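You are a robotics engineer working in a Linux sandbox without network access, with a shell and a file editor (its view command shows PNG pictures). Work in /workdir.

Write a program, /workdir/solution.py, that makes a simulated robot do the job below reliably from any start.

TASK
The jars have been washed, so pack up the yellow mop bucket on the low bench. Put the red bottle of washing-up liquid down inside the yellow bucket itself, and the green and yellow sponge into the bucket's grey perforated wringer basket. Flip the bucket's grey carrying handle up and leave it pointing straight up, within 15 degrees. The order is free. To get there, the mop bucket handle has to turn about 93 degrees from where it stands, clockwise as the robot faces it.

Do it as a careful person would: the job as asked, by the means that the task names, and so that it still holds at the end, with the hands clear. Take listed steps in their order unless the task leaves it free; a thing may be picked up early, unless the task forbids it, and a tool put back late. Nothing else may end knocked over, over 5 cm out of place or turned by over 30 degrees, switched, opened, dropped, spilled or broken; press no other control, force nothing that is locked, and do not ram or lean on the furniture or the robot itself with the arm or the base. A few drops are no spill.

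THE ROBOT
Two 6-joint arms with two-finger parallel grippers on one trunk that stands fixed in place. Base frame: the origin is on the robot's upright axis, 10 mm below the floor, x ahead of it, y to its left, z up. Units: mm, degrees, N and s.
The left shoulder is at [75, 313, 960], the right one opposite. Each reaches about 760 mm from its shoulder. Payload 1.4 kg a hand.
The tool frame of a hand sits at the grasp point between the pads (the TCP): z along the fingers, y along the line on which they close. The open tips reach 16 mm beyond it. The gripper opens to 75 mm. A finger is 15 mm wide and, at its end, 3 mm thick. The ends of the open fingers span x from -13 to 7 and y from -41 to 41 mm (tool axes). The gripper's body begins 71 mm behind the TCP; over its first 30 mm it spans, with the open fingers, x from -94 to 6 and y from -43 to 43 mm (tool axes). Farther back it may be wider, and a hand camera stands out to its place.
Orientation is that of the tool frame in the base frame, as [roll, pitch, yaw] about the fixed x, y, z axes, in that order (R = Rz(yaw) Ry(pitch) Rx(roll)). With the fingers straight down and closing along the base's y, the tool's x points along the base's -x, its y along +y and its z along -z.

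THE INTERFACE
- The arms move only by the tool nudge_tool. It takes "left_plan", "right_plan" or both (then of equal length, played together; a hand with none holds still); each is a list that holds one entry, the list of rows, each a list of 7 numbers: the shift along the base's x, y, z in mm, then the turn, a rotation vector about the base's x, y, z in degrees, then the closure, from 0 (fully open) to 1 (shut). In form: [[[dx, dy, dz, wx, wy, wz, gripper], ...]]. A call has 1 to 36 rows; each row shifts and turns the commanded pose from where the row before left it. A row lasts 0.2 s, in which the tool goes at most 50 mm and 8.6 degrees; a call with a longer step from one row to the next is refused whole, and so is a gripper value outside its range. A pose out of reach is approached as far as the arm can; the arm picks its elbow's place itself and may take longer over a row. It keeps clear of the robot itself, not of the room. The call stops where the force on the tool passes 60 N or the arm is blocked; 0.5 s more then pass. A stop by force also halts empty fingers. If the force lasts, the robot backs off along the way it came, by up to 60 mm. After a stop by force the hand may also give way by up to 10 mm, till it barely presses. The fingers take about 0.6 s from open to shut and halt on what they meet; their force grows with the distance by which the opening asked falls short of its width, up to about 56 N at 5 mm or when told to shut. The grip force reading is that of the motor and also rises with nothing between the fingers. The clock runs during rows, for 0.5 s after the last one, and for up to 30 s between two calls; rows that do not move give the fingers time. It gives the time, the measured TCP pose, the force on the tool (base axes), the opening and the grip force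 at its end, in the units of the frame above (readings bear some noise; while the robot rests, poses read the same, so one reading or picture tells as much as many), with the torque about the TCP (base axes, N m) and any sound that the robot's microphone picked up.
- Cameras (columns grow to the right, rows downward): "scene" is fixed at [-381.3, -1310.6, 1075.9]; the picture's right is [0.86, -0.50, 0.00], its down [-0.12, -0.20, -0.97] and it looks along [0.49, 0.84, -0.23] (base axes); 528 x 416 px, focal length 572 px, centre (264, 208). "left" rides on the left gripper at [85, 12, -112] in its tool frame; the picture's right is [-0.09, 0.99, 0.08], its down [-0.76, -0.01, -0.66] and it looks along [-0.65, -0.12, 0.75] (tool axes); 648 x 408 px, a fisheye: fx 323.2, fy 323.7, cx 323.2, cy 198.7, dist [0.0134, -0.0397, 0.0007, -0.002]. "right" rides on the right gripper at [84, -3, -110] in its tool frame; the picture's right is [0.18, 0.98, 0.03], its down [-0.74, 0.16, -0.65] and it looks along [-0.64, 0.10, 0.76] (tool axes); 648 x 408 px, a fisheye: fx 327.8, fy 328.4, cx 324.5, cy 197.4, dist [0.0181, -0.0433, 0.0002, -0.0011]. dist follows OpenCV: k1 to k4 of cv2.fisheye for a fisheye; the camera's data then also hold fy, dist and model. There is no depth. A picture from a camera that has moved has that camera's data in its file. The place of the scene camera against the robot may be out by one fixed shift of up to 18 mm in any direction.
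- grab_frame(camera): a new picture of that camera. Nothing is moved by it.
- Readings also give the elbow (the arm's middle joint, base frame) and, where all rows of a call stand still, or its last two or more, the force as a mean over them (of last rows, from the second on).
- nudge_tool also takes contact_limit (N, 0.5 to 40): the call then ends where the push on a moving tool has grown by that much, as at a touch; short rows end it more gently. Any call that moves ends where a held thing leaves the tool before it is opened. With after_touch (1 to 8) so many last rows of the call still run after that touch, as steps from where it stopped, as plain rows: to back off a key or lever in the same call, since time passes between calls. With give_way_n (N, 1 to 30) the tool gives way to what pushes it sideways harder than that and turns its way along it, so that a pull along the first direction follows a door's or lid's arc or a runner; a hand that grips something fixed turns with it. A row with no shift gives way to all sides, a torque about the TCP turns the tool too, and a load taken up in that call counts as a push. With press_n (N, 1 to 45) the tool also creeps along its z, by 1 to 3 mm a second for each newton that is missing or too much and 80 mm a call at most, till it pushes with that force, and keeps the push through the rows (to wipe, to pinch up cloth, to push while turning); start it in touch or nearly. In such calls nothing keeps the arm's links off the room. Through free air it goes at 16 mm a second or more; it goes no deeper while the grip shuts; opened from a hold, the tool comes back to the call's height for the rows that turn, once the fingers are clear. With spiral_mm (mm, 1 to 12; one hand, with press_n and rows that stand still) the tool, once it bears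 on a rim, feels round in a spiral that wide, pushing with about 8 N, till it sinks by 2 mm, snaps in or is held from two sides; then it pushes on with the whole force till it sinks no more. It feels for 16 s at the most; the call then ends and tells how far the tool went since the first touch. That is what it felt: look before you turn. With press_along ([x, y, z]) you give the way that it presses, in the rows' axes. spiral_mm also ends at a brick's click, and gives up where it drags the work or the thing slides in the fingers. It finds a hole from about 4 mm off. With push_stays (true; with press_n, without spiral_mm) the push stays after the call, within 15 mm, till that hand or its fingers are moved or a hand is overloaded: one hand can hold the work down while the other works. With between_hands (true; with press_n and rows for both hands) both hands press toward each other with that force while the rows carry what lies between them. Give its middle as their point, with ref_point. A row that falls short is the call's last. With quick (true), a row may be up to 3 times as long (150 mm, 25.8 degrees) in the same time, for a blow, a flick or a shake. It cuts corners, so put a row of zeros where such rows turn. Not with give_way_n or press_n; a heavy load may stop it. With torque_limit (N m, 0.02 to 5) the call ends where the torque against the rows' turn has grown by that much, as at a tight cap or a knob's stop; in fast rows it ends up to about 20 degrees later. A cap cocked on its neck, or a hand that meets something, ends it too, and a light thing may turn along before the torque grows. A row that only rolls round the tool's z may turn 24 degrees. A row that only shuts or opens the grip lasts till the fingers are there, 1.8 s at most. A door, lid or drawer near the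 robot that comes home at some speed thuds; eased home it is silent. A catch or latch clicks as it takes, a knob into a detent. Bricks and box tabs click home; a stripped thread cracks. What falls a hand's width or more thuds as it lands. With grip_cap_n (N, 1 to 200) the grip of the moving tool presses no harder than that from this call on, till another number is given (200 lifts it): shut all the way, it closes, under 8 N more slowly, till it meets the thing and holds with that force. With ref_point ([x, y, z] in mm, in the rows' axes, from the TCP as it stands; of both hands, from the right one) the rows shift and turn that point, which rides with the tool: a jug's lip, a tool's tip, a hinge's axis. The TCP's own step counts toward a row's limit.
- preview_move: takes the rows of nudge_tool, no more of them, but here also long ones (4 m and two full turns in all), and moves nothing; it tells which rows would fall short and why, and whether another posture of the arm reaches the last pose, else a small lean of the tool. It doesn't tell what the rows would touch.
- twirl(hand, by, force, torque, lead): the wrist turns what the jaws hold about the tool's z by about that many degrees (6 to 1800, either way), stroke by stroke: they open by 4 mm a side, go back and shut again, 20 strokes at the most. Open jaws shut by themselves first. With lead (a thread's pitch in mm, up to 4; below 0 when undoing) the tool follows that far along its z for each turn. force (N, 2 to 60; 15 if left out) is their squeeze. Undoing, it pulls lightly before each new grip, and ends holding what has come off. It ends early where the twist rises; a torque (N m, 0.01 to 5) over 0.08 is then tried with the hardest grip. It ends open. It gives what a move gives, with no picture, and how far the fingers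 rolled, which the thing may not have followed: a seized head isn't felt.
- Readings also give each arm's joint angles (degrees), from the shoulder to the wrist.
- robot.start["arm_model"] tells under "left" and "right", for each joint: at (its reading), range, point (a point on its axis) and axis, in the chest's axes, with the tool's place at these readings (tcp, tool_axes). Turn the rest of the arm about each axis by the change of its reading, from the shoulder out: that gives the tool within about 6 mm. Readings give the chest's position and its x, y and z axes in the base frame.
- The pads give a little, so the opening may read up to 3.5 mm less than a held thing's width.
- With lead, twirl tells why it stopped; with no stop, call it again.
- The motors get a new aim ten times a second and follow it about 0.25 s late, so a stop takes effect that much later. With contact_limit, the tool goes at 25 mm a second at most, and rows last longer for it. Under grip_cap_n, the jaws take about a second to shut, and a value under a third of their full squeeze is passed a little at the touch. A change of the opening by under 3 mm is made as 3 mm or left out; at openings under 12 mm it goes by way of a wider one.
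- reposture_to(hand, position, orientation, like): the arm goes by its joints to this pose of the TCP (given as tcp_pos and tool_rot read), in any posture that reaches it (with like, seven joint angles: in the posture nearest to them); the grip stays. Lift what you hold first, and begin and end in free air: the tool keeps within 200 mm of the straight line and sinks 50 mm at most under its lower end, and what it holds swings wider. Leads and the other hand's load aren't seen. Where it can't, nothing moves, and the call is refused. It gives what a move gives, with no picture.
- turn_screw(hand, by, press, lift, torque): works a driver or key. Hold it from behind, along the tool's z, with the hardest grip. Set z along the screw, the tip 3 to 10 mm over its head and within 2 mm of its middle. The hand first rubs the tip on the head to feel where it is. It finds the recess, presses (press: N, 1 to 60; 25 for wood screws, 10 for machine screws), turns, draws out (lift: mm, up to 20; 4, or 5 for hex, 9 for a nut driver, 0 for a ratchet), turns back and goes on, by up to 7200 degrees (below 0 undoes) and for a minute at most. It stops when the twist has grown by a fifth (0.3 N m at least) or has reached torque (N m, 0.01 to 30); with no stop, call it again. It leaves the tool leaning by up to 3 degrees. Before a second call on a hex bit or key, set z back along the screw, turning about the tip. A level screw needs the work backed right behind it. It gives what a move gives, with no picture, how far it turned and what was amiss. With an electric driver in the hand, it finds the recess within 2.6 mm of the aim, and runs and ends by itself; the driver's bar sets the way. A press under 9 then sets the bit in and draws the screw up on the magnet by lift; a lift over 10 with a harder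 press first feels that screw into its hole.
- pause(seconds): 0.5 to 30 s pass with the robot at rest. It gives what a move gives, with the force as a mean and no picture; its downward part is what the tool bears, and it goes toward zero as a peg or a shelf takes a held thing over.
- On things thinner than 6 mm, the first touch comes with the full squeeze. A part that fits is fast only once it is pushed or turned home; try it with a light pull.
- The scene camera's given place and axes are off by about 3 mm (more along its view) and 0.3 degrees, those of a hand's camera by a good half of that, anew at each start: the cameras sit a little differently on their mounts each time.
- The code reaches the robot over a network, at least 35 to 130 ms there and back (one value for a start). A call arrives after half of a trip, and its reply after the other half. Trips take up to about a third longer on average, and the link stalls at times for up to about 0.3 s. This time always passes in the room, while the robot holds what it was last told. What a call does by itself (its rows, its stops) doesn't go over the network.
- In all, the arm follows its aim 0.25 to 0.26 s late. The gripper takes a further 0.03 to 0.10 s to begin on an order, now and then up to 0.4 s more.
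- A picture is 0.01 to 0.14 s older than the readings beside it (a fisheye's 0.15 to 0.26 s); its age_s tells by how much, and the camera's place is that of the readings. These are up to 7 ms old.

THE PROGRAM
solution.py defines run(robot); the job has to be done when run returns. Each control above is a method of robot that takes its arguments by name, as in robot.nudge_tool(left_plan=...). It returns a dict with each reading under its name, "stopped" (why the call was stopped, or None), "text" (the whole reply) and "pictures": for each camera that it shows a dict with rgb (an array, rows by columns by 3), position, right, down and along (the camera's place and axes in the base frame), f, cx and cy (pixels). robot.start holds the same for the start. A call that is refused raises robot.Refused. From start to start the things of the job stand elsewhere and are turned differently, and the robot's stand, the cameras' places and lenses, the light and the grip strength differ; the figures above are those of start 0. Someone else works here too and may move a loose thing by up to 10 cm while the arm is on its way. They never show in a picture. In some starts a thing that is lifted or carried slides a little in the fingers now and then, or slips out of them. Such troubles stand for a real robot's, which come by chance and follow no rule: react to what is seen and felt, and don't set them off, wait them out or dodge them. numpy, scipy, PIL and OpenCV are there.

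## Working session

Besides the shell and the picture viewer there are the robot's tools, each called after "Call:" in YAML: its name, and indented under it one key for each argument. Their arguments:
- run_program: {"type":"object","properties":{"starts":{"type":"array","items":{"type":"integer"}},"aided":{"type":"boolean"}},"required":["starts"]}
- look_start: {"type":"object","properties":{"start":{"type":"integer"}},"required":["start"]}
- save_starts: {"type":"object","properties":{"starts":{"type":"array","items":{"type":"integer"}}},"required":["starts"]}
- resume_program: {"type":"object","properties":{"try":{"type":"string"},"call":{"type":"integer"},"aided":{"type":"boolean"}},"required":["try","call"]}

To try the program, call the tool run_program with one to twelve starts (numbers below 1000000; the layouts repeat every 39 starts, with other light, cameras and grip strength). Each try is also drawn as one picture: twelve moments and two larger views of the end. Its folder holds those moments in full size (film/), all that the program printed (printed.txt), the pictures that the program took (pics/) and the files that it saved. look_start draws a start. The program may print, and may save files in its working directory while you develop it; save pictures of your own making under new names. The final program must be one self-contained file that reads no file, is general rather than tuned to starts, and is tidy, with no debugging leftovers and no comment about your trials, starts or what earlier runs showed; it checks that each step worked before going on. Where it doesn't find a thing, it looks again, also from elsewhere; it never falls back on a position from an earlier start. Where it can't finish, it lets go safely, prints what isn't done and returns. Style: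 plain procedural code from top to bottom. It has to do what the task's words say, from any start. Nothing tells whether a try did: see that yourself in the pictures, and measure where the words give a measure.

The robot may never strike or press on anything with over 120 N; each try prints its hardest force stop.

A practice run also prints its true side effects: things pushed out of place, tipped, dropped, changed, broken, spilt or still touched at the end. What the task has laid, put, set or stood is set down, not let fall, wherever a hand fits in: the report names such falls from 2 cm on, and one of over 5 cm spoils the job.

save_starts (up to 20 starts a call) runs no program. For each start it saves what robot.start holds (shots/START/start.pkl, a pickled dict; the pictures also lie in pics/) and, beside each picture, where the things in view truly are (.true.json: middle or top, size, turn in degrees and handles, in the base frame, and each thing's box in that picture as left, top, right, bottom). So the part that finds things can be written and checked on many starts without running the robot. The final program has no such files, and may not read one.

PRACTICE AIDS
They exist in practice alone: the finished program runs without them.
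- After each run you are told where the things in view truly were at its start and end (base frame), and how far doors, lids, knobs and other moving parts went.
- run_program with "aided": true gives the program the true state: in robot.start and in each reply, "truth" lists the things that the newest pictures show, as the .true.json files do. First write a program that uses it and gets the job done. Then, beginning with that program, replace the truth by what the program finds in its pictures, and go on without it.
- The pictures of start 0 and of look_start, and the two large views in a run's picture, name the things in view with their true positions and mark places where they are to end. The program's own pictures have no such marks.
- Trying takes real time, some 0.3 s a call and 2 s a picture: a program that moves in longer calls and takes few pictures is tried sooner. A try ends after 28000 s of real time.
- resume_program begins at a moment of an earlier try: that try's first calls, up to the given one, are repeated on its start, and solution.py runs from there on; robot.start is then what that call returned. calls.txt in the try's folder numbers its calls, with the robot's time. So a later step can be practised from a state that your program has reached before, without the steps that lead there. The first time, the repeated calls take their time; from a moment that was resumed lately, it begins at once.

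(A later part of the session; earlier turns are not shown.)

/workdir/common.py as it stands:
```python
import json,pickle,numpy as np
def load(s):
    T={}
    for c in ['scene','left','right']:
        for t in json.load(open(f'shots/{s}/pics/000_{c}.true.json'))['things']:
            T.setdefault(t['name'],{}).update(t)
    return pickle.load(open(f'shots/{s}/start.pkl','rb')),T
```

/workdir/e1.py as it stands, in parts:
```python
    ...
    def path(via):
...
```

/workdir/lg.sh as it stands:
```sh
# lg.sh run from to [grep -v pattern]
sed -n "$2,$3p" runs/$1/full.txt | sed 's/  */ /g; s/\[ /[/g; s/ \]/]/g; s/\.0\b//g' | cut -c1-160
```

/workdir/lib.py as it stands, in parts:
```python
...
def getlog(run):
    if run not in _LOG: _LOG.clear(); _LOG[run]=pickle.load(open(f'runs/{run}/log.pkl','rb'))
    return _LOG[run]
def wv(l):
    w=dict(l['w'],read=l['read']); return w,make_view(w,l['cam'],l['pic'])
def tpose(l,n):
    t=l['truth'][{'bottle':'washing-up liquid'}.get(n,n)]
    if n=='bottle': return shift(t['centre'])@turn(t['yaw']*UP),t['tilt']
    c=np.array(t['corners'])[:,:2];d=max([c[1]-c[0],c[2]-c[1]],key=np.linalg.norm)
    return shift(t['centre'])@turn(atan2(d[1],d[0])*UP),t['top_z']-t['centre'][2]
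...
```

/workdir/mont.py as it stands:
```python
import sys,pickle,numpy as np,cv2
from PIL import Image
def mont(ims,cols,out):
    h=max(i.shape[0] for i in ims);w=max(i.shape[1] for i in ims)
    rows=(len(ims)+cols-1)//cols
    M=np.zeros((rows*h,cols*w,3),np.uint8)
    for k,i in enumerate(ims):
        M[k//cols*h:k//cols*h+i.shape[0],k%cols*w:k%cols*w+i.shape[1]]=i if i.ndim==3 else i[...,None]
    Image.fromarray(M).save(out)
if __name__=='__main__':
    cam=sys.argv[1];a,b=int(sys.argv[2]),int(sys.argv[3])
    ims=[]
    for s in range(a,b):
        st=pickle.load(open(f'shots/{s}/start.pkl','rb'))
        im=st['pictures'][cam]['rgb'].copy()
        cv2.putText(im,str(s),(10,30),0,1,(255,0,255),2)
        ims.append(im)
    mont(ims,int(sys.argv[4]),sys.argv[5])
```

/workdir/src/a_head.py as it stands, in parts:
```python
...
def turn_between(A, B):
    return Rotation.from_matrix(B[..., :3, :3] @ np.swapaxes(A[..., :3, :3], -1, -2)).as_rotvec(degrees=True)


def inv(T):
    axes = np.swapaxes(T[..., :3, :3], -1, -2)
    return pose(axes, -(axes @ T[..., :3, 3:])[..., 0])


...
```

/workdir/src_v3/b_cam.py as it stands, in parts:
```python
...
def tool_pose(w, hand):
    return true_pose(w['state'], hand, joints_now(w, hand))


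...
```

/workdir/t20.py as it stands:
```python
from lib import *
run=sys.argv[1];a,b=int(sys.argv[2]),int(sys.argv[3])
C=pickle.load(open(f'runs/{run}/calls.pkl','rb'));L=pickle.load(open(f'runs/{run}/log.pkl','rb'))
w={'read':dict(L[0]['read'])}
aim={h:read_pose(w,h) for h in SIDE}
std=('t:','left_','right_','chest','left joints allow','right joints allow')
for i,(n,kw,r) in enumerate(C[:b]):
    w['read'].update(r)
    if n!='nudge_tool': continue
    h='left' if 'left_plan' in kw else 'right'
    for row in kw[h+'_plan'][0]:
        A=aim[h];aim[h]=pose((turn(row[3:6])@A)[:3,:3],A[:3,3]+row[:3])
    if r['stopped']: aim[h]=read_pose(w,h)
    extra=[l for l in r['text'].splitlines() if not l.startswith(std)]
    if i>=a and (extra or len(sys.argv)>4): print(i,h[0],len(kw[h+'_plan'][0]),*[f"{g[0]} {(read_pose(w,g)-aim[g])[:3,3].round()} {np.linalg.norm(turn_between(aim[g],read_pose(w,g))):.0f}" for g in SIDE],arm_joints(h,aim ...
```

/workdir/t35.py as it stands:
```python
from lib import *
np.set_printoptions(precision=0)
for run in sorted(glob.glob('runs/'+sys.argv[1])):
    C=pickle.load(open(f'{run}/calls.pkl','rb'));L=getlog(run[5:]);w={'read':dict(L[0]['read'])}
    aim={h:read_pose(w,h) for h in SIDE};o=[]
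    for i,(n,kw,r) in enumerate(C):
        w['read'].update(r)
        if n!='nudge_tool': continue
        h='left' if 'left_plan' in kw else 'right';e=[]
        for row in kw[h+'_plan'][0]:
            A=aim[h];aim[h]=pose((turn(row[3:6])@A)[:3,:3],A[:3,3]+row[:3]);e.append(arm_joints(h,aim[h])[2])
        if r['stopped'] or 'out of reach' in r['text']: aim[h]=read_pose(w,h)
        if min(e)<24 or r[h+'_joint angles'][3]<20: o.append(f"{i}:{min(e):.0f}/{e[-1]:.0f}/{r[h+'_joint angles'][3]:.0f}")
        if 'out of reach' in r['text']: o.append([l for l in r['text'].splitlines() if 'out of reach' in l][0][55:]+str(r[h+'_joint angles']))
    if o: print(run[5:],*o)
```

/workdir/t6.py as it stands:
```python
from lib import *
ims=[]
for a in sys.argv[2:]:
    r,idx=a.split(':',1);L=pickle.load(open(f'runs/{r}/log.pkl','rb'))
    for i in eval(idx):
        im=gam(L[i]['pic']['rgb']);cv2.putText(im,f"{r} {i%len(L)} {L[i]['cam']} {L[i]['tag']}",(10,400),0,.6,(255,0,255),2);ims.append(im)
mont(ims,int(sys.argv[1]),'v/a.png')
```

```bash
cd /workdir; export OMP_NUM_THREADS=1 OPENBLAS_NUM_THREADS=1; sh lg.sh 021_start1 1 200 | grep -v "refit\|jar\|mv pick_up\|mv push\|spot" | cut -c1-140 | head -66; python t35.py '021*'; python t20.py 021_start12 69 75 1 | cut -c1-150
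```

```text
search 2 True [70. 32.6 -8.8 182.2] B [-3. 1.6 -0.8] [573, 31] 93
[10 c22 t74] plan bottle left [0. 18.7] q [-4. 75. 121. -68. 92. -1.] held [69. 0. 58.]
[10 c22 t74] plan bottle left [0. 8.7] q [8. 73. 104. -23. 136. 56.] held [68. 0. 59.]
[10 c22 t74] plan bottle left [0. 2.6] q [5. 71. 109. -33. 126. 42.] held [62. 0. 65.]
[10 c22 t74] plan bottle left [0. 0.] q [3. 70. 109. -31. 117. 35.] held [56. 0. 71.]
[10 c22 t74] push left [117. -0. 178.] 29 [-2.1 6.7 -10.5 0.6]
[10 c22 t74] push right [117. -0. 178.] 39 [1.9 16.5 21.8 0.2]
[10 c22 t74] push left [152. 0. 178.] 68 [-19. 3.3 -22. 0.]
[10 c22 t74] push right [152. 0. 178.] 76 [11.9 9.8 24.3 0.]
[10 c22 t74] push left [-22. 0. 178.] 69 [10.8 26.8 110.9 0.]
[10 c22 t74] push right [-22. 0. 178.] 80 [-9.1 45.2 53.4 0.6]
[11 c24 t91] push left [117. -0. 178.] 29 [-2.1 6.7 -10.6 0.]
drawn [-70. -2.6 0.] [-76.8 -6.4 -0.8] 186 B [-0.1 3.1 0.2] [496, 25] 93
[18 c43 t130] plan bottle left [0. 0.] q [2. 69. 108. -29. 114. 32.] held [53. 0. 73.]
[21 c54 t150] grip pick_up l lag [-3.4 1.2 -3.2] w 29.8 52 B [-0.1 1.7 -0.7] [496, 25] 93
[21 c58 t155] place 0 [-114.4 -15. 30.2 0. 0. 0.] l lag [-1. -0.4 -0.7] w 29.8 52 W 8.5 [7.4 0.7 -0.6] dyaw 1 tilt 0/0
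[25 c68 t175] mv put_in l lag [-1.6 -1.5 -7.4] w 29.8 52.1 [5.7 0.7 4.] dyaw 2 tilt 1/2 B [-0.4 1. -0.6] [496, 25] 93
[25 c72 t179] settle l lag [-2.9 1.9 -9.8] w 29.8 52.7 7.8
[27 c75 t183] mv put_in l lag [-1.5 -0.4 -6.8] w 29.8 51.8 [6.1 1. 3.6] dyaw 2 tilt 0/2 B [-0.2 1.9 -0.6] [496, 25] 93
[27 c79 t187] settle l lag [-3.5 1.9 -8.5] w 29.8 52.3 8
[29 c82 t190] mv put_in l lag [-0.7 -2.5 -4.6] w 29.8 52.7 [3.2 3.5 -5.] dyaw 2 tilt 0/0 B [0.1 2. -1.4] [496, 25] 93
[29 c86 t194] settle l lag [-6. 3.6 -11.2] w 29.8 52.1 8.2
Mishap: the bottle does not go in freely
[30 c88 t202] mv rise l lag [1. -2.6 -0.1] w 29.8 51.9 [5.5 3.4 -2.5] dyaw 1 tilt 1/1 B [0.2 1.9 -1.4] [496, 25] 93
[30 c91 t216] mv set_down l lag [-1.4 -2.4 0.] w 29.8 52.6 [-1.6 -0.8 -8.1] dyaw 1 tilt 0/1 B [0.2 1.9 -1.4] [496, 25] 93
[30 c92 t219] fl set_down l lag [-1.8 0. -1.7] w 29.8 52.2 B [0.2 1.9 -1.4] [496, 25] 93
[30 c93 t220] fl set_down l lag [-0.4 -0.1 -0.2] w 29.8 52 B [0.2 1.9 -1.4] [496, 25] 93
[31 c95 t221] grip set_down l lag [0.2 1.1 0.] w 43.9 0 B [0.2 1.9 -1.4] [496, 25] 93
[31 c96 t224] mv free_hands l lag [-2.2 -1.8 -1.5] w 43.9 0.1 B [0.2 1.9 -1.4] [496, 25] 93
[34 c104 t248] packed bottle False [-22.9 -238.6 113.5] 0 B [-0.4 2.3 -1.5] [496, 25] 93
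[35 c107 t262] plan bottle left [0. 0.] q [2. 70. 104. -23. 116. 39.] held [52. 0. 74.]
[38 c115 t278] grip pick_up l lag [2.8 -2. 0.4] w 29.1 52.2 B [-0.4 2. -1.4] [496, 25] 93
[38 c118 t283] place 0 [-106.9 -28.3 38.4 0. -0. -0.] l lag [-2.1 -0.8 -0.8] w 29.1 51.9 W 8.1 [5.1 1.3 -0.6] dyaw 4 tilt 1/2
[42 c128 t302] settle l lag [-0.1 0.6 -5.7] w 29.1 52.1 8.3
[42 c129 t304] mv put_in l lag [1. -1.5 -3.4] w 29.1 52.3 [5.8 2.7 4.3] dyaw 3 tilt 0/0 B [-1. 1.6 -1.3] [496, 25] 93
[42 c133 t309] settle l lag [-3. 0.9 -10.1] w 29.1 51.7 7.6
[44 c136 t313] mv put_in l lag [-4.4 0.3 -7.5] w 29.1 51.9 [4.6 3.5 2.3] dyaw 3 tilt 1/1 B [-0.9 1.8 -1.3] [496, 25] 93
[44 c140 t317] settle l lag [-3.5 3.1 -8.5] w 29.1 51.5 7.5
[46 c143 t319] mv put_in l lag [-2.4 -0.6 -6.7] w 29.1 52.3 [2.1 3. -4.] dyaw 3 tilt 1/0 B [-0.6 1.7 -1.6] [496, 25] 93
[46 c147 t324] settle l lag [-2.9 1.3 -7.4] w 29.1 52.6 8.5
[48 c150 t328] mv set_down l lag [1.8 -1.9 -0.4] w 28.9 52 [5.4 1.9 -3.1] dyaw 3 tilt 1/1 B [-0.6 1.7 -1.5] [496, 25] 93
[48 c151 t331] fl set_down l lag [-2.5 -0.7 -3.9] w 28.9 51.7 B [-0.6 1.7 -1.5] [496, 25] 93
[48 c152 t332] fl set_down l lag [0.2 -2.1 -0.3] w 28.9 52 B [-0.6 1.7 -1.5] [496, 25] 93
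[49 c154 t334] grip set_down l lag [0.6 -1.6 0.2] w 43.9 0 B [-0.6 1.7 -1.5] [496, 25] 93
[50 c156 t341] fl put_in l lag [0.1 -2.1 -1.8] w 43.9 0 B [-0.6 1.7 -1.5] [496, 25] 93
[51 c159 t345] packed bottle True [-102.5 -24.9 117.5] 0 B [-0.6 1.2 -1.5] [496, 25] 93
[54 c162 t345] push left [186. -2. 120.] 73 [-23.9 56.1 -115. 1.]
[54 c162 t345] push right [186. -2. 120.] 24 [17.5 54.9 115. 0.4]
[54 c162 t345] push left [12. 1. 178.] 41 [-8.2 12.5 113.4 0.2]
[54 c162 t345] push right [12. 1. 178.] 67 [13.5 30.4 -106.3 0.1]
[55 c165 t361] push right [186. -2. 120.] 26 [17.6 54.9 115. 0.9]
drawn [75.8 6.5 0.] [-15.5 12.6 -2.] 186 B [-0.3 1.6 -2.9] [556, 44] 93
[62 c185 t418] plan sponge right [0. 0.4] q [13. 108. 76. -4. 84. 102.] held [-17. 0. 2.]
[65 c193 t434] grip pick_up r lag [-0.6 -0.4 -0.5] w 52 6.2 B [-1.3 1.6 -2.6] [556, 44] 93
[65 c194 t436] place 0.2 [-5.7 -19.3 8.5 -1.2 11.8 -35.6 -0.2 0.] r lag [-1.4 -0.3 0.6] w 52 5.5 W 0 [2.9 7.6 6.8] dyaw -1 tilt 0/17
[67 c198 t449] mv put_in r lag [0.2 1.8 0.5] w 52 5.1 [-2.3 -7.4 7.] dyaw -1 tilt 17/27 B [-1.2 1.6 -2.1] [556, 44] 93
[69 c201 t451] mv put_in r lag [-1.6 1.8 -0.] w 52 5.5 [-6. -5.1 5.5] dyaw -0 tilt 17/27 B [-1.4 1.6 -2.] [556, 44] 93
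[71 c204 t454] mv put_in r lag [-2.2 1.2 -0.1] w 52 5.9 [-6. -4.8 6.4] dyaw -0 tilt 16/27 B [-1.5 1.6 -2.] [556, 44] 93
[74 c209 t458] mv set_down r lag [-1. 1.7 0.2] w 52 5.7 [-5.4 -5. 6.8] dyaw -0 tilt 17/28 B [-1.5 1.7 -2.] [556, 44] 93
[74 c210 t459] fl set_down r lag [-1.2 1.6 -0.3] w 52 5.6 B [-1.5 1.7 -2.] [556, 44] 93
[75 c212 t460] grip set_down r lag [1.7 3.3 3.6] w 70 0 B [-1.5 1.7 -2.] [556, 44] 93
[76 c214 t465] fl put_in r lag [-1.6 -1.5 -2.6] w 70 0 B [-1.9 1.7 -1.9] [556, 44] 93
[77 c217 t469] packed sponge True [63. 8.6 175.] 16 B [-1.3 1.5 -2.] [556, 44] 93
[79 c219 t469] plan_handle left 0.1 [2. -35. 28. -9. 2. -2. 1.]
[79 c219 t469] plan_handle right 17.9 [51. -22. 21. 1. -1. 0. 2.]
[82 c227 t494] mv raise_handle l lag [-0.8 -1.4 -1.4] w 0 36.5 B [-1.5 1.6 -2.] [556, 44] 93
021_start1 151:22/22/18 152:22/22/18 155:22/50/49
021_start12 70:22/22/22 71:22/22/19 72:22/22/22 73:22/22/22 n: row 1 (row 1: the arm is stretched; short by 0.0 mm and 4.0 degrees)[24.8, 101.6, 0.0, 22.3, 22.2, 98.7, 13.0] 77:22/46/50 78:10/10/26 79:10/10/27 82:10/92/96 136:23/23/25
021_start7 47:22/22/22 48:22/23/23 49:23/23/23 52:23/46/46
021_start9 69:22/22/25 70:23/25/27
70 l 14 l [-29.   9. -30.] 7 r [ 1.  1. -1.] 1 [-24.4  99.3  22.4  17.4  80.7 -12.8] [-0.3  2.  -0.1  5.   0.3 -0.3] [-6.2, 1.6, -0.7] 30.1 55.5 
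71 l 9 l [ 6. -2.  6.] 1 r [ 1.  1. -1.] 1 [-24.7 102.2  22.   22.8  81.3 -13.1] [ 0.   0.7 -2.5  0.7  0.   0.2] [-1.0, 0.3, 2.4] 30.1 54.5 
72 l 5 l [17. -7. 22.] 4 r [ 1.  1. -1.] 1 [-24.8 103.7  22.   23.9  81.7 -12.7] [-0.  -2.2  0.8 -2.  -0.3 -0.3] [4.9, -2.5, 1.9] 30.1 55.2 
73 l 1 l [18. -7. 24.] 4 r [ 1.  1. -1.] 1 [-24.8 103.7  22.   23.9  81.7 -12.7] [ 0.  -2.2  0.3 -1.8 -0.4 -0.3] [-0.5, -0.1, -0.4] 44.2 0.1 left hand
```

```bash
cd /workdir; export OMP_NUM_THREADS=1 OPENBLAS_NUM_THREADS=1; cat t31.py; python t31.py '02[01]*'; python t6.py 3 '021_start1:[72,75,76]'
```

```text
from lib import *
np.set_printoptions(precision=0)
for run in sorted(os.path.basename(p) for a in sys.argv[1:] for p in glob.glob('runs/'+a)):
    L=getlog(run)
    for i,l in enumerate(L):
        if 'set_down' in l['tag'] and l['read'][l['cam']+'_width']>60:
            z0=l['truth']['mop bucket handle']['pivot'][2]-246+157
            w,v=wv(l);T=tool_pose(w,l['cam'])
            print(run,i,f"tilt {np.degrees(np.arcsin(abs(T[2,1]))):.0f} believed {w['sponge'][2,3]-w['state'][2]-157:.0f}",[(round(tpose(m,'sponge')[0][2,3]-z0),round(tpose(m,'sponge')[1])) for m in (L[i-1],L[i],L[i+2],L[-1])])
020_start0 77 tilt 10 believed 38 [(93, 34), (27, 27), (16, 15), (16, 15)]
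020_start1 61 tilt 1 believed 32 [(83, 36), (16, 16), (16, 15), (16, 15)]
020_start12 44 tilt 2 believed -144 [(38, 33), (-141, 16), (-141, 16), (33, 32)]
020_start12 66 tilt 1 believed 43 [(83, 34), (33, 32), (33, 32), (33, 32)]
020_start2 32 tilt 0 believed 48 [(104, 48), (17, 15), (17, 15), (17, 15)]
020_start3 46 tilt 7 believed 32 [(85, 27), (17, 15), (17, 15), (17, 15)]
020_start34 30 tilt 1 believed 36 [(94, 34), (31, 32), (31, 32), (31, 32)]
020_start4 49 tilt 0 believed 32 [(83, 34), (17, 15), (17, 15), (17, 15)]
020_start5 66 tilt 7 believed 44 [(103, 42), (16, 16), (16, 16), (16, 16)]
020_start6 32 tilt 3 believed 63 [(97, 49), (17, 15), (17, 15), (17, 15)]
020_start7 22 tilt 3 believed 56 [(98, 49), (16, 15), (16, 15), (16, 15)]
020_start8 22 tilt 1 believed 39 [(91, 30), (17, 15), (16, 16), (16, 16)]
020_start9 30 tilt 10 believed 31 [(90, 36), (24, 24), (21, 20), (21, 20)]
021_start1 75 tilt 8 believed 35 [(47, 27), (16, 16), (16, 16), (16, 16)]
021_start12 54 tilt 1 believed 25 [(37, 32), (16, 16), (16, 16), (16, 16)]
021_start7 22 tilt 3 believed 58 [(52, 49), (16, 15), (16, 15), (16, 15)]
021_start9 30 tilt 13 believed 36 [(48, 35), (33, 28), (27, 26), (27, 26)]
```

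View /workdir/v/a.png

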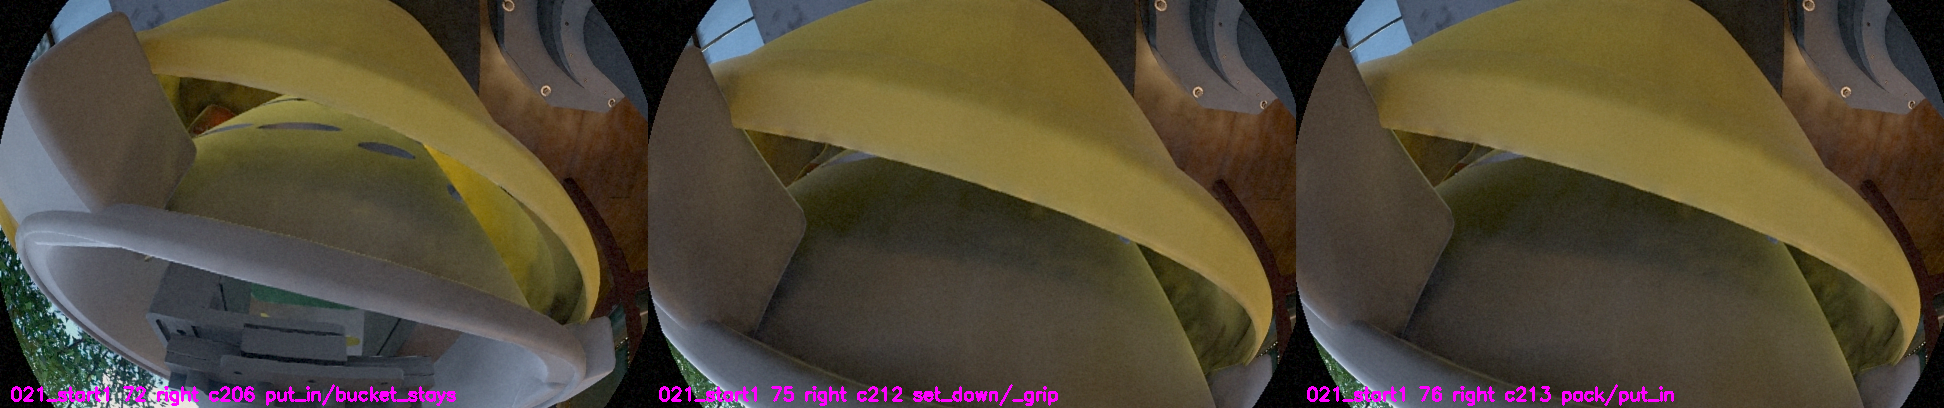

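```bash
cd /workdir; export OMP_NUM_THREADS=1 OPENBLAS_NUM_THREADS=1; cat > t31.py <<'E'
from lib import *
np.set_printoptions(precision=0)
for run in sorted(os.path.basename(p) for a in sys.argv[1:] for p in glob.glob('runs/'+a)):
    L=getlog(run)
    for i,l in enumerate(L):
        if 'set_down' in l['tag'] and l['read'][l['cam']+'_width']>60:
            z0=l['truth']['mop bucket handle']['pivot'][2]-246+157
            w,v=wv(l);T=tool_pose(w,l['cam']);j=min(k for k in range(i,len(L)) if 'inspect' in L[k]['tag'] or k==len(L)-1)
            A,B=tpose(l,'sponge')[0],tpose(L[j],'sponge')[0]
            print(run,f"tilt {np.degrees(np.arcsin(abs(T[2,1]))):.0f} tcp {T[2,3]-z0:.0f} bel {w['sponge'][2,3]-w['state'][2]-157:.0f}",round(A[2,3]-z0),(inv(T)@A)[:3,3],'skew',round(np.degrees(np.arcsin(T[:3,1]@A[:3,0]))),'then',(B-A)[:3,3],round((turn_between(A,B)[2]+90)%180-90))
E
python t31.py '02[01]*'
```

```text
020_start0 tilt 10 tcp 39 bel 38 27 [-10.   4.  18.] skew -8 then [  4. -11. -11.] -10
020_start1 tilt 1 tcp 39 bel 32 16 [-27.   2.  21.] skew 7 then [-1.  0.  0.] -1
020_start12 tilt 2 tcp -142 bel -144 -141 [-25.  -1.  18.] skew 3 then [-5. -2.  0.] -7
020_start12 tilt 1 tcp 53 bel 43 33 [-21.  -0.  28.] skew 0 then [0. 0. 0.] 0
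020_start2 tilt 0 tcp 74 bel 48 17 [31. -5. 51.] skew -1 then [0. 0. 0.] 0
020_start3 tilt 7 tcp 36 bel 32 17 [-27.   3.  23.] skew 3 then [0. 0. 0.] 0
020_start34 tilt 1 tcp 46 bel 36 31 [-8. -1. 21.] skew -4 then [0. 0. 0.] 0
020_start4 tilt 0 tcp 44 bel 32 17 [-32.  -6.  24.] skew -1 then [0. 0. 0.] 0
020_start5 tilt 7 tcp 57 bel 44 16 [ 8. -5. 45.] skew -10 then [0. 0. 0.] 0
020_start6 tilt 3 tcp 82 bel 63 17 [ 42. -14.  49.] skew 28 then [0. 0. 0.] 0
020_start7 tilt 3 tcp 90 bel 56 16 [51.  3. 54.] skew 8 then [0. 0. 0.] 0
020_start8 tilt 1 tcp 47 bel 39 17 [-14.   2.  36.] skew 0 then [ 0. -4. -1.] -2
020_start9 tilt 10 tcp 48 bel 31 24 [-18.  -7.  33.] skew 1 then [ 2. -1. -3.] -1
021_start1 tilt 8 tcp 36 bel 35 16 [-23.   2.  24.] skew -8 then [ 3. -4.  0.] -20
021_start12 tilt 1 tcp 29 bel 25 16 [-35.  -1.  22.] skew -1 then [0. 0. 0.] 0
021_start7 tilt 3 tcp 87 bel 58 16 [49. -1. 52.] skew 5 then [0. 0. 0.] 0
021_start9 tilt 13 tcp 54 bel 36 33 [-13.  -4.  30.] skew -2 then [ 0. -9. -6.] -5
```

```bash
cd /workdir && wc -l src/*.py dev.py && cat src/a_head.py src/g_move.py
```

```text
  131 src/a_head.py
  120 src/b_cam.py
  165 src/c_bucket.py
  105 src/e_room.py
  163 src/f_things.py
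  170 src/g_move.py
  184 src/h_plan.py
  322 src/i_steps.py
   83 dev.py
 1443 total
"""Packs the mop bucket: bottle into the bucket, sponge into the wringer basket, handle upright.

Lengths are in mm and angles in degrees; a pose is a 4 x 4 matrix. The dict `w` holds all that is known about
the robot and the room. The bucket's frame lies on the bench under its middle, with x toward the basket.
"""
from contextlib import suppress

import cv2
import numpy as np
from scipy.ndimage import map_coordinates
from scipy.spatial.transform import Rotation

UP = np.array([0.0, 0.0, 1.0])

# The arms. Joints: azimuth, shoulder, elbow, wrist pitch, wrist yaw, roll.
SIDE = {'left': 1.0, 'right': -1.0}
ARM_BASE = {hand: np.array([60.0, 300.0 * side, 960.0]) for hand, side in SIDE.items()}
SHOULDER, UPPER_ARM, FOREARM, WRIST, TOOL_Z, TOOL_X, ELBOW_BEND = 20.0, 264.0, 252.2, 74.0, 166.5, 44.0, 13.76
JOINT_MIN = np.array([-140.0, -80.0, 22.0, -88.0, 10.0, -118.0])
JOINT_MAX = np.array([140.0, 117.9, 170.0, 88.0, 170.0, 118.0])
STIFFNESS = np.array([80.0, 80.0, 80.0, 10.0, 10.0, 10.0])  # N m / rad
FRICTION = np.array([0.15, 0.85, 0.45, 0.4, 0.3, 0.25])  # how far a joint stays behind its order
PARK = {hand: np.array([35.0 * side, -10, 95, 70, 90, 0]) for hand, side in SIDE.items()}
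OPEN = 75.0
MOST_DRAWN = 120.0  # how far the bucket may be drawn near for a while

# The bucket: half-axes and heights of its rings.
RIM, FOOT, WALL_TOP = (184.5, 135.8, 261.5), (153.7, 112.7, 4.0), (178.0, 131.4, 258.0)
BASKET_X, BASKET_RIM, BASKET_FLOOR = 64.5, (107.5, 107.5, 290.5), (64.0, 64.0, 157.0)
HANDLE, HANDLE_BAR, HINGE_Z, HANDLE_DOWN = (194.5, 143.0, 0.0), (8.7, 4.3), 246.0, 93.0

# The bottle's rings from foot to nozzle, the big jar's radius over its height, and the ways in which the loose
# things can rest: how far they are tipped, and the heights of their middle and of their coloured part.
BOTTLE = [(36, 22, 0), (38.5, 23.5, 20), (35, 23, 90), (38, 24.5, 112), (37.5, 24, 130), (26, 19, 153), (11, 11, 193),
          (15.4, 15.4, 193), (15.4, 15.4, 210), (8, 8, 225)]
JAR = [0, 80, 170, 240, 300, 345, 385, 420, 444], [115, 150, 175, 182, 172, 148, 152, 145, 122]
CAP, RELEASE = 90.0, {'bottle': 44.0, 'sponge': 70.0}  # the cap over the bottle's middle; openings that let go
SHADES = {'bottle': [('bottle', 0.3, 0.2), ('bottle', 0.45, 0.17)], 'sponge': [('sponge', 0.1, 0.07), ('yellow', 0.4, 0.35)]}
RESTS = {'bottle': [((0, 0, 0), 112, 150), ((90, 0, 0), 25, 25)],
         'sponge': [((0, 0, 0), 16, 30), ((90, 0, 0), 30, 30), ((180, 0, 0), 15, 20), ((0, 90, 0), 45, 45)]}


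# ---------------------------------------------------------------- poses and kinematics

def unit(v):
    v = np.asarray(v, float)
    return v / (np.linalg.norm(v, axis=-1, keepdims=True) + 1e-12)


def sin(a):
    return np.sin(np.radians(a))


def cos(a):
    return np.cos(np.radians(a))


def atan2(y, x):
    return np.degrees(np.arctan2(y, x))


def tilt_of(axis):
    return atan2(np.hypot(axis[..., 0], axis[..., 1]), axis[..., 2])


def vec(x, y, z):
    return np.stack(np.broadcast_arrays(x, y, z), -1).astype(float)


def pose(axes=np.eye(3), place=(0, 0, 0)):
    place = np.asarray(place, float)
    T = np.zeros(np.broadcast_shapes(axes.shape[:-2], place.shape[:-1]) + (4, 4))
    T[..., :3, :3], T[..., :3, 3], T[..., 3, 3] = axes, place, 1
    return T


def shift(place):
    return pose(place=place)


def turn(rotvec):
    rotvec = np.array(rotvec, float)
    axes = Rotation.from_rotvec(rotvec.reshape(-1, 3), degrees=True).as_matrix()
    return pose(axes.reshape(rotvec.shape + (3,)))


def turn_between(A, B):
    return Rotation.from_matrix(B[..., :3, :3] @ np.swapaxes(A[..., :3, :3], -1, -2)).as_rotvec(degrees=True)


def inv(T):
    axes = np.swapaxes(T[..., :3, :3], -1, -2)
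    return pose(axes, -(axes @ T[..., :3, 3:])[..., 0])


def carry(T, points):
    """Points (n x 3) given in the frame T, in the frame that T is given in."""
    return points @ np.swapaxes(T[..., :3, :3], -1, -2) + T[..., None, :3, 3]


def arm_shape(hand, q):
    """The tool's pose, and the elbow, the wrist's two joints and its motor."""
    out, across = vec(cos(q[..., 0]), sin(q[..., 0]), 0), vec(-sin(q[..., 0]), cos(q[..., 0]), 0)
    shoulder, elbow, pitch, yaw, roll = (q[..., i:i + 1] for i in range(1, 6))
    upper, fore, link, x0 = (sin(a) * out + cos(a) * UP for a in (
        shoulder, shoulder + elbow - ELBOW_BEND, shoulder + elbow + pitch, shoulder + elbow + pitch + 90))
    at_elbow = ARM_BASE[hand] + SHOULDER * out + UPPER_ARM * upper
    at_pitch = at_elbow + FOREARM * fore
    at_yaw = at_pitch + WRIST * link
    z = sin(yaw) * link + cos(yaw) * across
    x = cos(roll) * x0 + sin(roll) * np.cross(z, x0)
    tool = pose(np.stack([x, np.cross(z, x), z], -1), at_yaw + TOOL_Z * z + TOOL_X * x)
    return tool, (at_elbow, at_pitch, at_yaw, at_yaw - 58 * x0)


def arm_joints(hand, T):
    """Joint angles for a tool pose. Beyond reach the elbow's angle goes on falling, below its range."""
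    x, z = T[..., :3, 0], T[..., :3, 2]
    wrist = T[..., :3, 3] - TOOL_Z * z - TOOL_X * x - ARM_BASE[hand]
    azimuth = atan2(wrist[..., 1], wrist[..., 0])
    out, across = vec(cos(azimuth), sin(azimuth), 0), vec(-sin(azimuth), cos(azimuth), 0)
    yaw = np.degrees(np.arccos(np.clip((z * across).sum(-1), -1, 1)))
    link = atan2((z * out).sum(-1), z[..., 2]) % 360
    r, h = (wrist * out).sum(-1) - SHOULDER - WRIST * sin(link), wrist[..., 2] - WRIST * cos(link)
    c = (r * r + h * h - UPPER_ARM ** 2 - FOREARM ** 2) / (2 * UPPER_ARM * FOREARM)
    bend = np.degrees(np.arccos(np.clip(c, -1, 1)))
    shoulder = atan2(r, h) - atan2(FOREARM * sin(bend), UPPER_ARM + FOREARM * cos(bend))
    x0 = vec(cos(link) * cos(azimuth), cos(link) * sin(azimuth), -sin(link))
    roll = atan2((x * np.cross(z, x0)).sum(-1), (x * x0).sum(-1))
    elbow = bend + ELBOW_BEND
    return np.stack([azimuth, shoulder, elbow - 100 * np.maximum(c - 1, 0), link - shoulder - elbow, yaw, roll], -1)


# ---------------------------------------------------------------- moving an arm
# A step that goes wrong raises RuntimeError; run() then frees the hand, looks again and has another go.

def grab(robot, w, camera):
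    return make_view(w, camera, robot.grab_frame(camera=camera)['pictures'][camera])


def look(robot, w, camera):
    """A new picture. It also updates the filter, and finds the bucket again if that has been moved. Unless a hand
    may have done that, the bucket now belongs where it is."""
    view, before = grab(robot, w, camera), w['state'][:3].copy()
    view['tracked'] = track_bucket(w, view)
    if view['tracked'] is False:
        others = [grab(robot, w, name) for name in (SIDE if camera == 'scene' else ['scene'])]
        if not any(track_bucket(w, other) for other in others):
            search_bucket(w, [view, *others])
    if not w['touching']:
        w['home'] = w['home'] + w['state'][:3] - before
    return view


def sag(w, hand, q):
    """The degrees by which the joints give for each newton that the held thing weighs."""
    heights = (arm_shape(hand, q[..., None, :] + 0.1 * np.eye(7, 6))[0] @ w['held'])[..., 2, 3] / 1000
    return np.degrees((heights[..., 6:] - heights[..., :6]) / np.radians(0.1) / STIFFNESS)


def reset_arm(robot, w, hand):
    """Orders an arm to where it is, with its elbow bent the right way, so that its commanded pose is known.
    `goal` is what the joints are meant to read; `lead` and `trim` are added to it against friction."""
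    q = np.clip(joints_now(w, hand), JOINT_MIN + 3, JOINT_MAX - 0.5)
    aim, like = arm_shape(hand, q)[0], list(w['read'][hand + '_joint angles'])
    like[1], like[3], like[4] = q[1:4].tolist()
    angles = Rotation.from_matrix(aim[:3, :3]).as_euler('xyz', degrees=True)
    w[hand].update(aim=read_pose(w, hand), goal=q, lead=np.zeros(6), trim=np.zeros(6), weight=0)
    with suppress(robot.Refused):
        w['read'].update(robot.reposture_to(hand=hand, position=aim[:3, 3].tolist(), orientation=angles.tolist(), like=like))
        w[hand]['aim'] = aim


def send(robot, w, hand, aims, **options):
    """Plays commanded poses as rows."""
    arm, read = w[hand], w['read']
    aims = np.array([arm['aim'], *aims])
    rows = np.c_[np.diff(aims[:, :3, 3], axis=0), turn_between(aims[:-1], aims[1:]), [arm['grip']] * (len(aims) - 1)]
    for i in range(0, len(rows), 36):
        read.update(robot.nudge_tool(**{hand + '_plan': [rows[i:i + 36].tolist()]}, **options))
        arm['aim'] = aims[min(i + 36, len(rows))]
        if read['stopped'] or 'out of reach' in read['text']:
            why = read['stopped'] or 'a pose is out of reach'
            reset_arm(robot, w, hand)
            raise RuntimeError(why)


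def follow(robot, w, hand, goals, speed, weight=None):
    """Takes the joints through these readings, easing in and out, with orders that allow for friction and load."""
    arm = w[hand]
    if w['read'][hand + '_joint angles'][3] < ELBOW_BEND + 2:
        reset_arm(robot, w, hand)
    orders = [arm_joints(hand, arm['aim'])]
    fine = np.vstack([np.linspace(a, b, 13)[1:] for a, b in zip([arm['goal'], *goals], goals)])
    for q, load in zip(fine, np.linspace(arm['weight'], arm['weight'] if weight is None else weight, len(fine))):
        step = q - arm['goal']
        arm.update(lead=np.clip(arm['lead'] + 2 * step, -FRICTION, FRICTION), goal=q, weight=load,
                   trim=arm['trim'] * np.exp(-abs(step).max() / 4))
        orders.append(q + arm['lead'] + arm['trim'] - (load * sag(w, hand, q) if load else 0))
    orders = np.clip(orders, JOINT_MIN, JOINT_MAX)
    poses = arm_shape(hand, orders)[0]
    steps = np.max([np.linalg.norm(np.diff(poses[:, :3, 3], axis=0), axis=1), 5 * abs(np.diff(orders, axis=0)).max(1),
                    5 * np.linalg.norm(turn_between(poses[:-1], poses[1:]), axis=1)], axis=0)
    way = np.r_[0, np.cumsum(steps + 1e-6)]
    eased = way[-1] * (1 - cos(np.linspace(0, 180, int(8 * way[-1] / speed) + 3)[1:])) / 2
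    send(robot, w, hand, arm_shape(hand, np.column_stack([np.interp(eased, way, joint) for joint in orders.T]))[0])


def reachable(w, hand, T):
    """The joint readings for a pose, or as near to it as the arm reaches."""
    return np.clip(joints_for(w, hand, T)[0], JOINT_MIN, JOINT_MAX)


def slide(robot, w, hand, T, speed=90, weight=None):
    """Moves the tool straight to a pose."""
    start, s = true_pose(w['state'], hand, w[hand]['goal']), np.linspace(0, 1, 9)[1:, None]
    line = pose((turn(s * turn_between(start, T)) @ start)[:, :3, :3], start[:3, 3] + s * (T - start)[:3, 3])
    follow(robot, w, hand, reachable(w, hand, line), speed, weight)


def lag(w, hand):
    """How far the tool is from where it was sent."""
    return (read_pose(w, hand) - arm_shape(hand, w[hand]['goal'])[0])[:3, 3]


def settle(robot, w, hand):
    """Trims the orders till the tool is where it was sent, and tells if it got there. A heavy thing in the hand
    is first weighed, by how the joints give."""
    arm = w[hand]
    for go in range(3 + bool(arm['weight'])):
        miss, weight = joints_now(w, hand) - arm['goal'], arm['weight']
        if not 2.5 < np.linalg.norm(lag(w, hand)) < 45:
            break
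        if weight and go == 0:
            give = sag(w, hand, arm['goal']) / FRICTION
            weight = np.clip(weight + miss / FRICTION @ give / (give @ give), 1, 15)
        else:
            arm['trim'] = np.clip(arm['trim'] - miss, -2.5, 2.5)
        follow(robot, w, hand, [arm['goal']], 60, weight)
    return np.linalg.norm(lag(w, hand)) < 12


def set_grip(robot, w, hand, width, force=200):
    """Orders an opening. A soft thing that gives way can be reported as lost, so the readings have to tell."""
    if w[hand]['grip'] != 1 - width / OPEN:
        w[hand]['grip'] = 1 - width / OPEN
        with suppress(RuntimeError):
            send(robot, w, hand, [w[hand]['aim']], grip_cap_n=force)


def holds(w, hand):
    return w['read'][hand + '_width'] > 8 and w['read'][hand + '_grasp_force'] > 0.8


def check_hold(w):
    hand, name = w['holding']
    if not holds(w, hand):
        raise RuntimeError(f'the {name} has slipped out')


def travel(robot, w, hand, goal):
    """Takes the joints to a goal through free air, by a detour if something is in the way. The bottle is kept
    upright, or it would swivel between the fingers."""
    start, width = w[hand]['goal'], w['read'][hand + '_width']
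    carried = w['holding'][1] if w['holding'] and w['holding'][0] == hand else None

    def least_gap(T):
        least = room(w, hand, T, width, skip=carried)[1].min(-1)
        if carried:
            points, radii = thing_balls(carried)
            least = np.minimum(least, (gaps(w, carry(T @ w['held'], points), skip=carried) - radii).min(-1))
        return least

    def path(via):
        corners = start, via[:, :6], via[:, 6:], goal
        q = np.concatenate([np.linspace(a, b, 9)[1:] for a, b in zip(corners, corners[1:])])
        if carried == 'bottle':
            T = true_pose(w['state'], hand, q[:-1])
            axis = (T @ w['held'])[..., :3, 2]
            righted = turn(unit(np.cross(axis, UP)) * tilt_of(axis)[..., None]) @ T
            q[:-1] = reachable(w, hand, pose(righted[..., :3, :3], T[..., :3, 3]))
        return q

    def judge(via):
        q = path(via)
        T = true_pose(w['state'], hand, q)
        from_ends = np.linalg.norm((T[:, :, None] - ends)[..., :3, 3], axis=-1)
        least, wanted = least_gap(T), (end_gaps[:, None, None] - 3 + 0.25 * from_ends).min(-1)
        near, tight = (lack(least, np.minimum(wanted, margin)) for margin in (45, 18))
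        near[0] += (carried == 'bottle') * lack(5, tilt_of((T @ w['held'])[..., :3, 2]))
        strides = np.diff(q, axis=0, prepend=np.broadcast_to(start, q[:1].shape)) * [1, 1, 0.8, 0.5, 0.4, 0.25]
        return (near + 5 * tight).sum((0, 1)) + np.sqrt((strides ** 2).sum((0, 2))), near.max(), tight.max()

    ends = true_pose(w['state'], hand, np.array([start, goal]))
    end_gaps, via = least_gap(ends), np.linspace(start, goal, 4)[1:3]
    if judge(via.reshape(1, 12))[1] > 0:
        bounds = np.clip(via + np.outer([-1, 1], [25, 55, 45, 45, 25, 30])[:, None], JOINT_MIN + 5, JOINT_MAX - 5)
        via = optimise(lambda p: judge(p)[0], *bounds.reshape(2, 12), 60, 48)[0]
        if judge(via.reshape(1, 12))[2] > 10:
            raise RuntimeError('the arm has no free way')
    follow(robot, w, hand, path(via.reshape(1, 12))[:, 0], 200)
```

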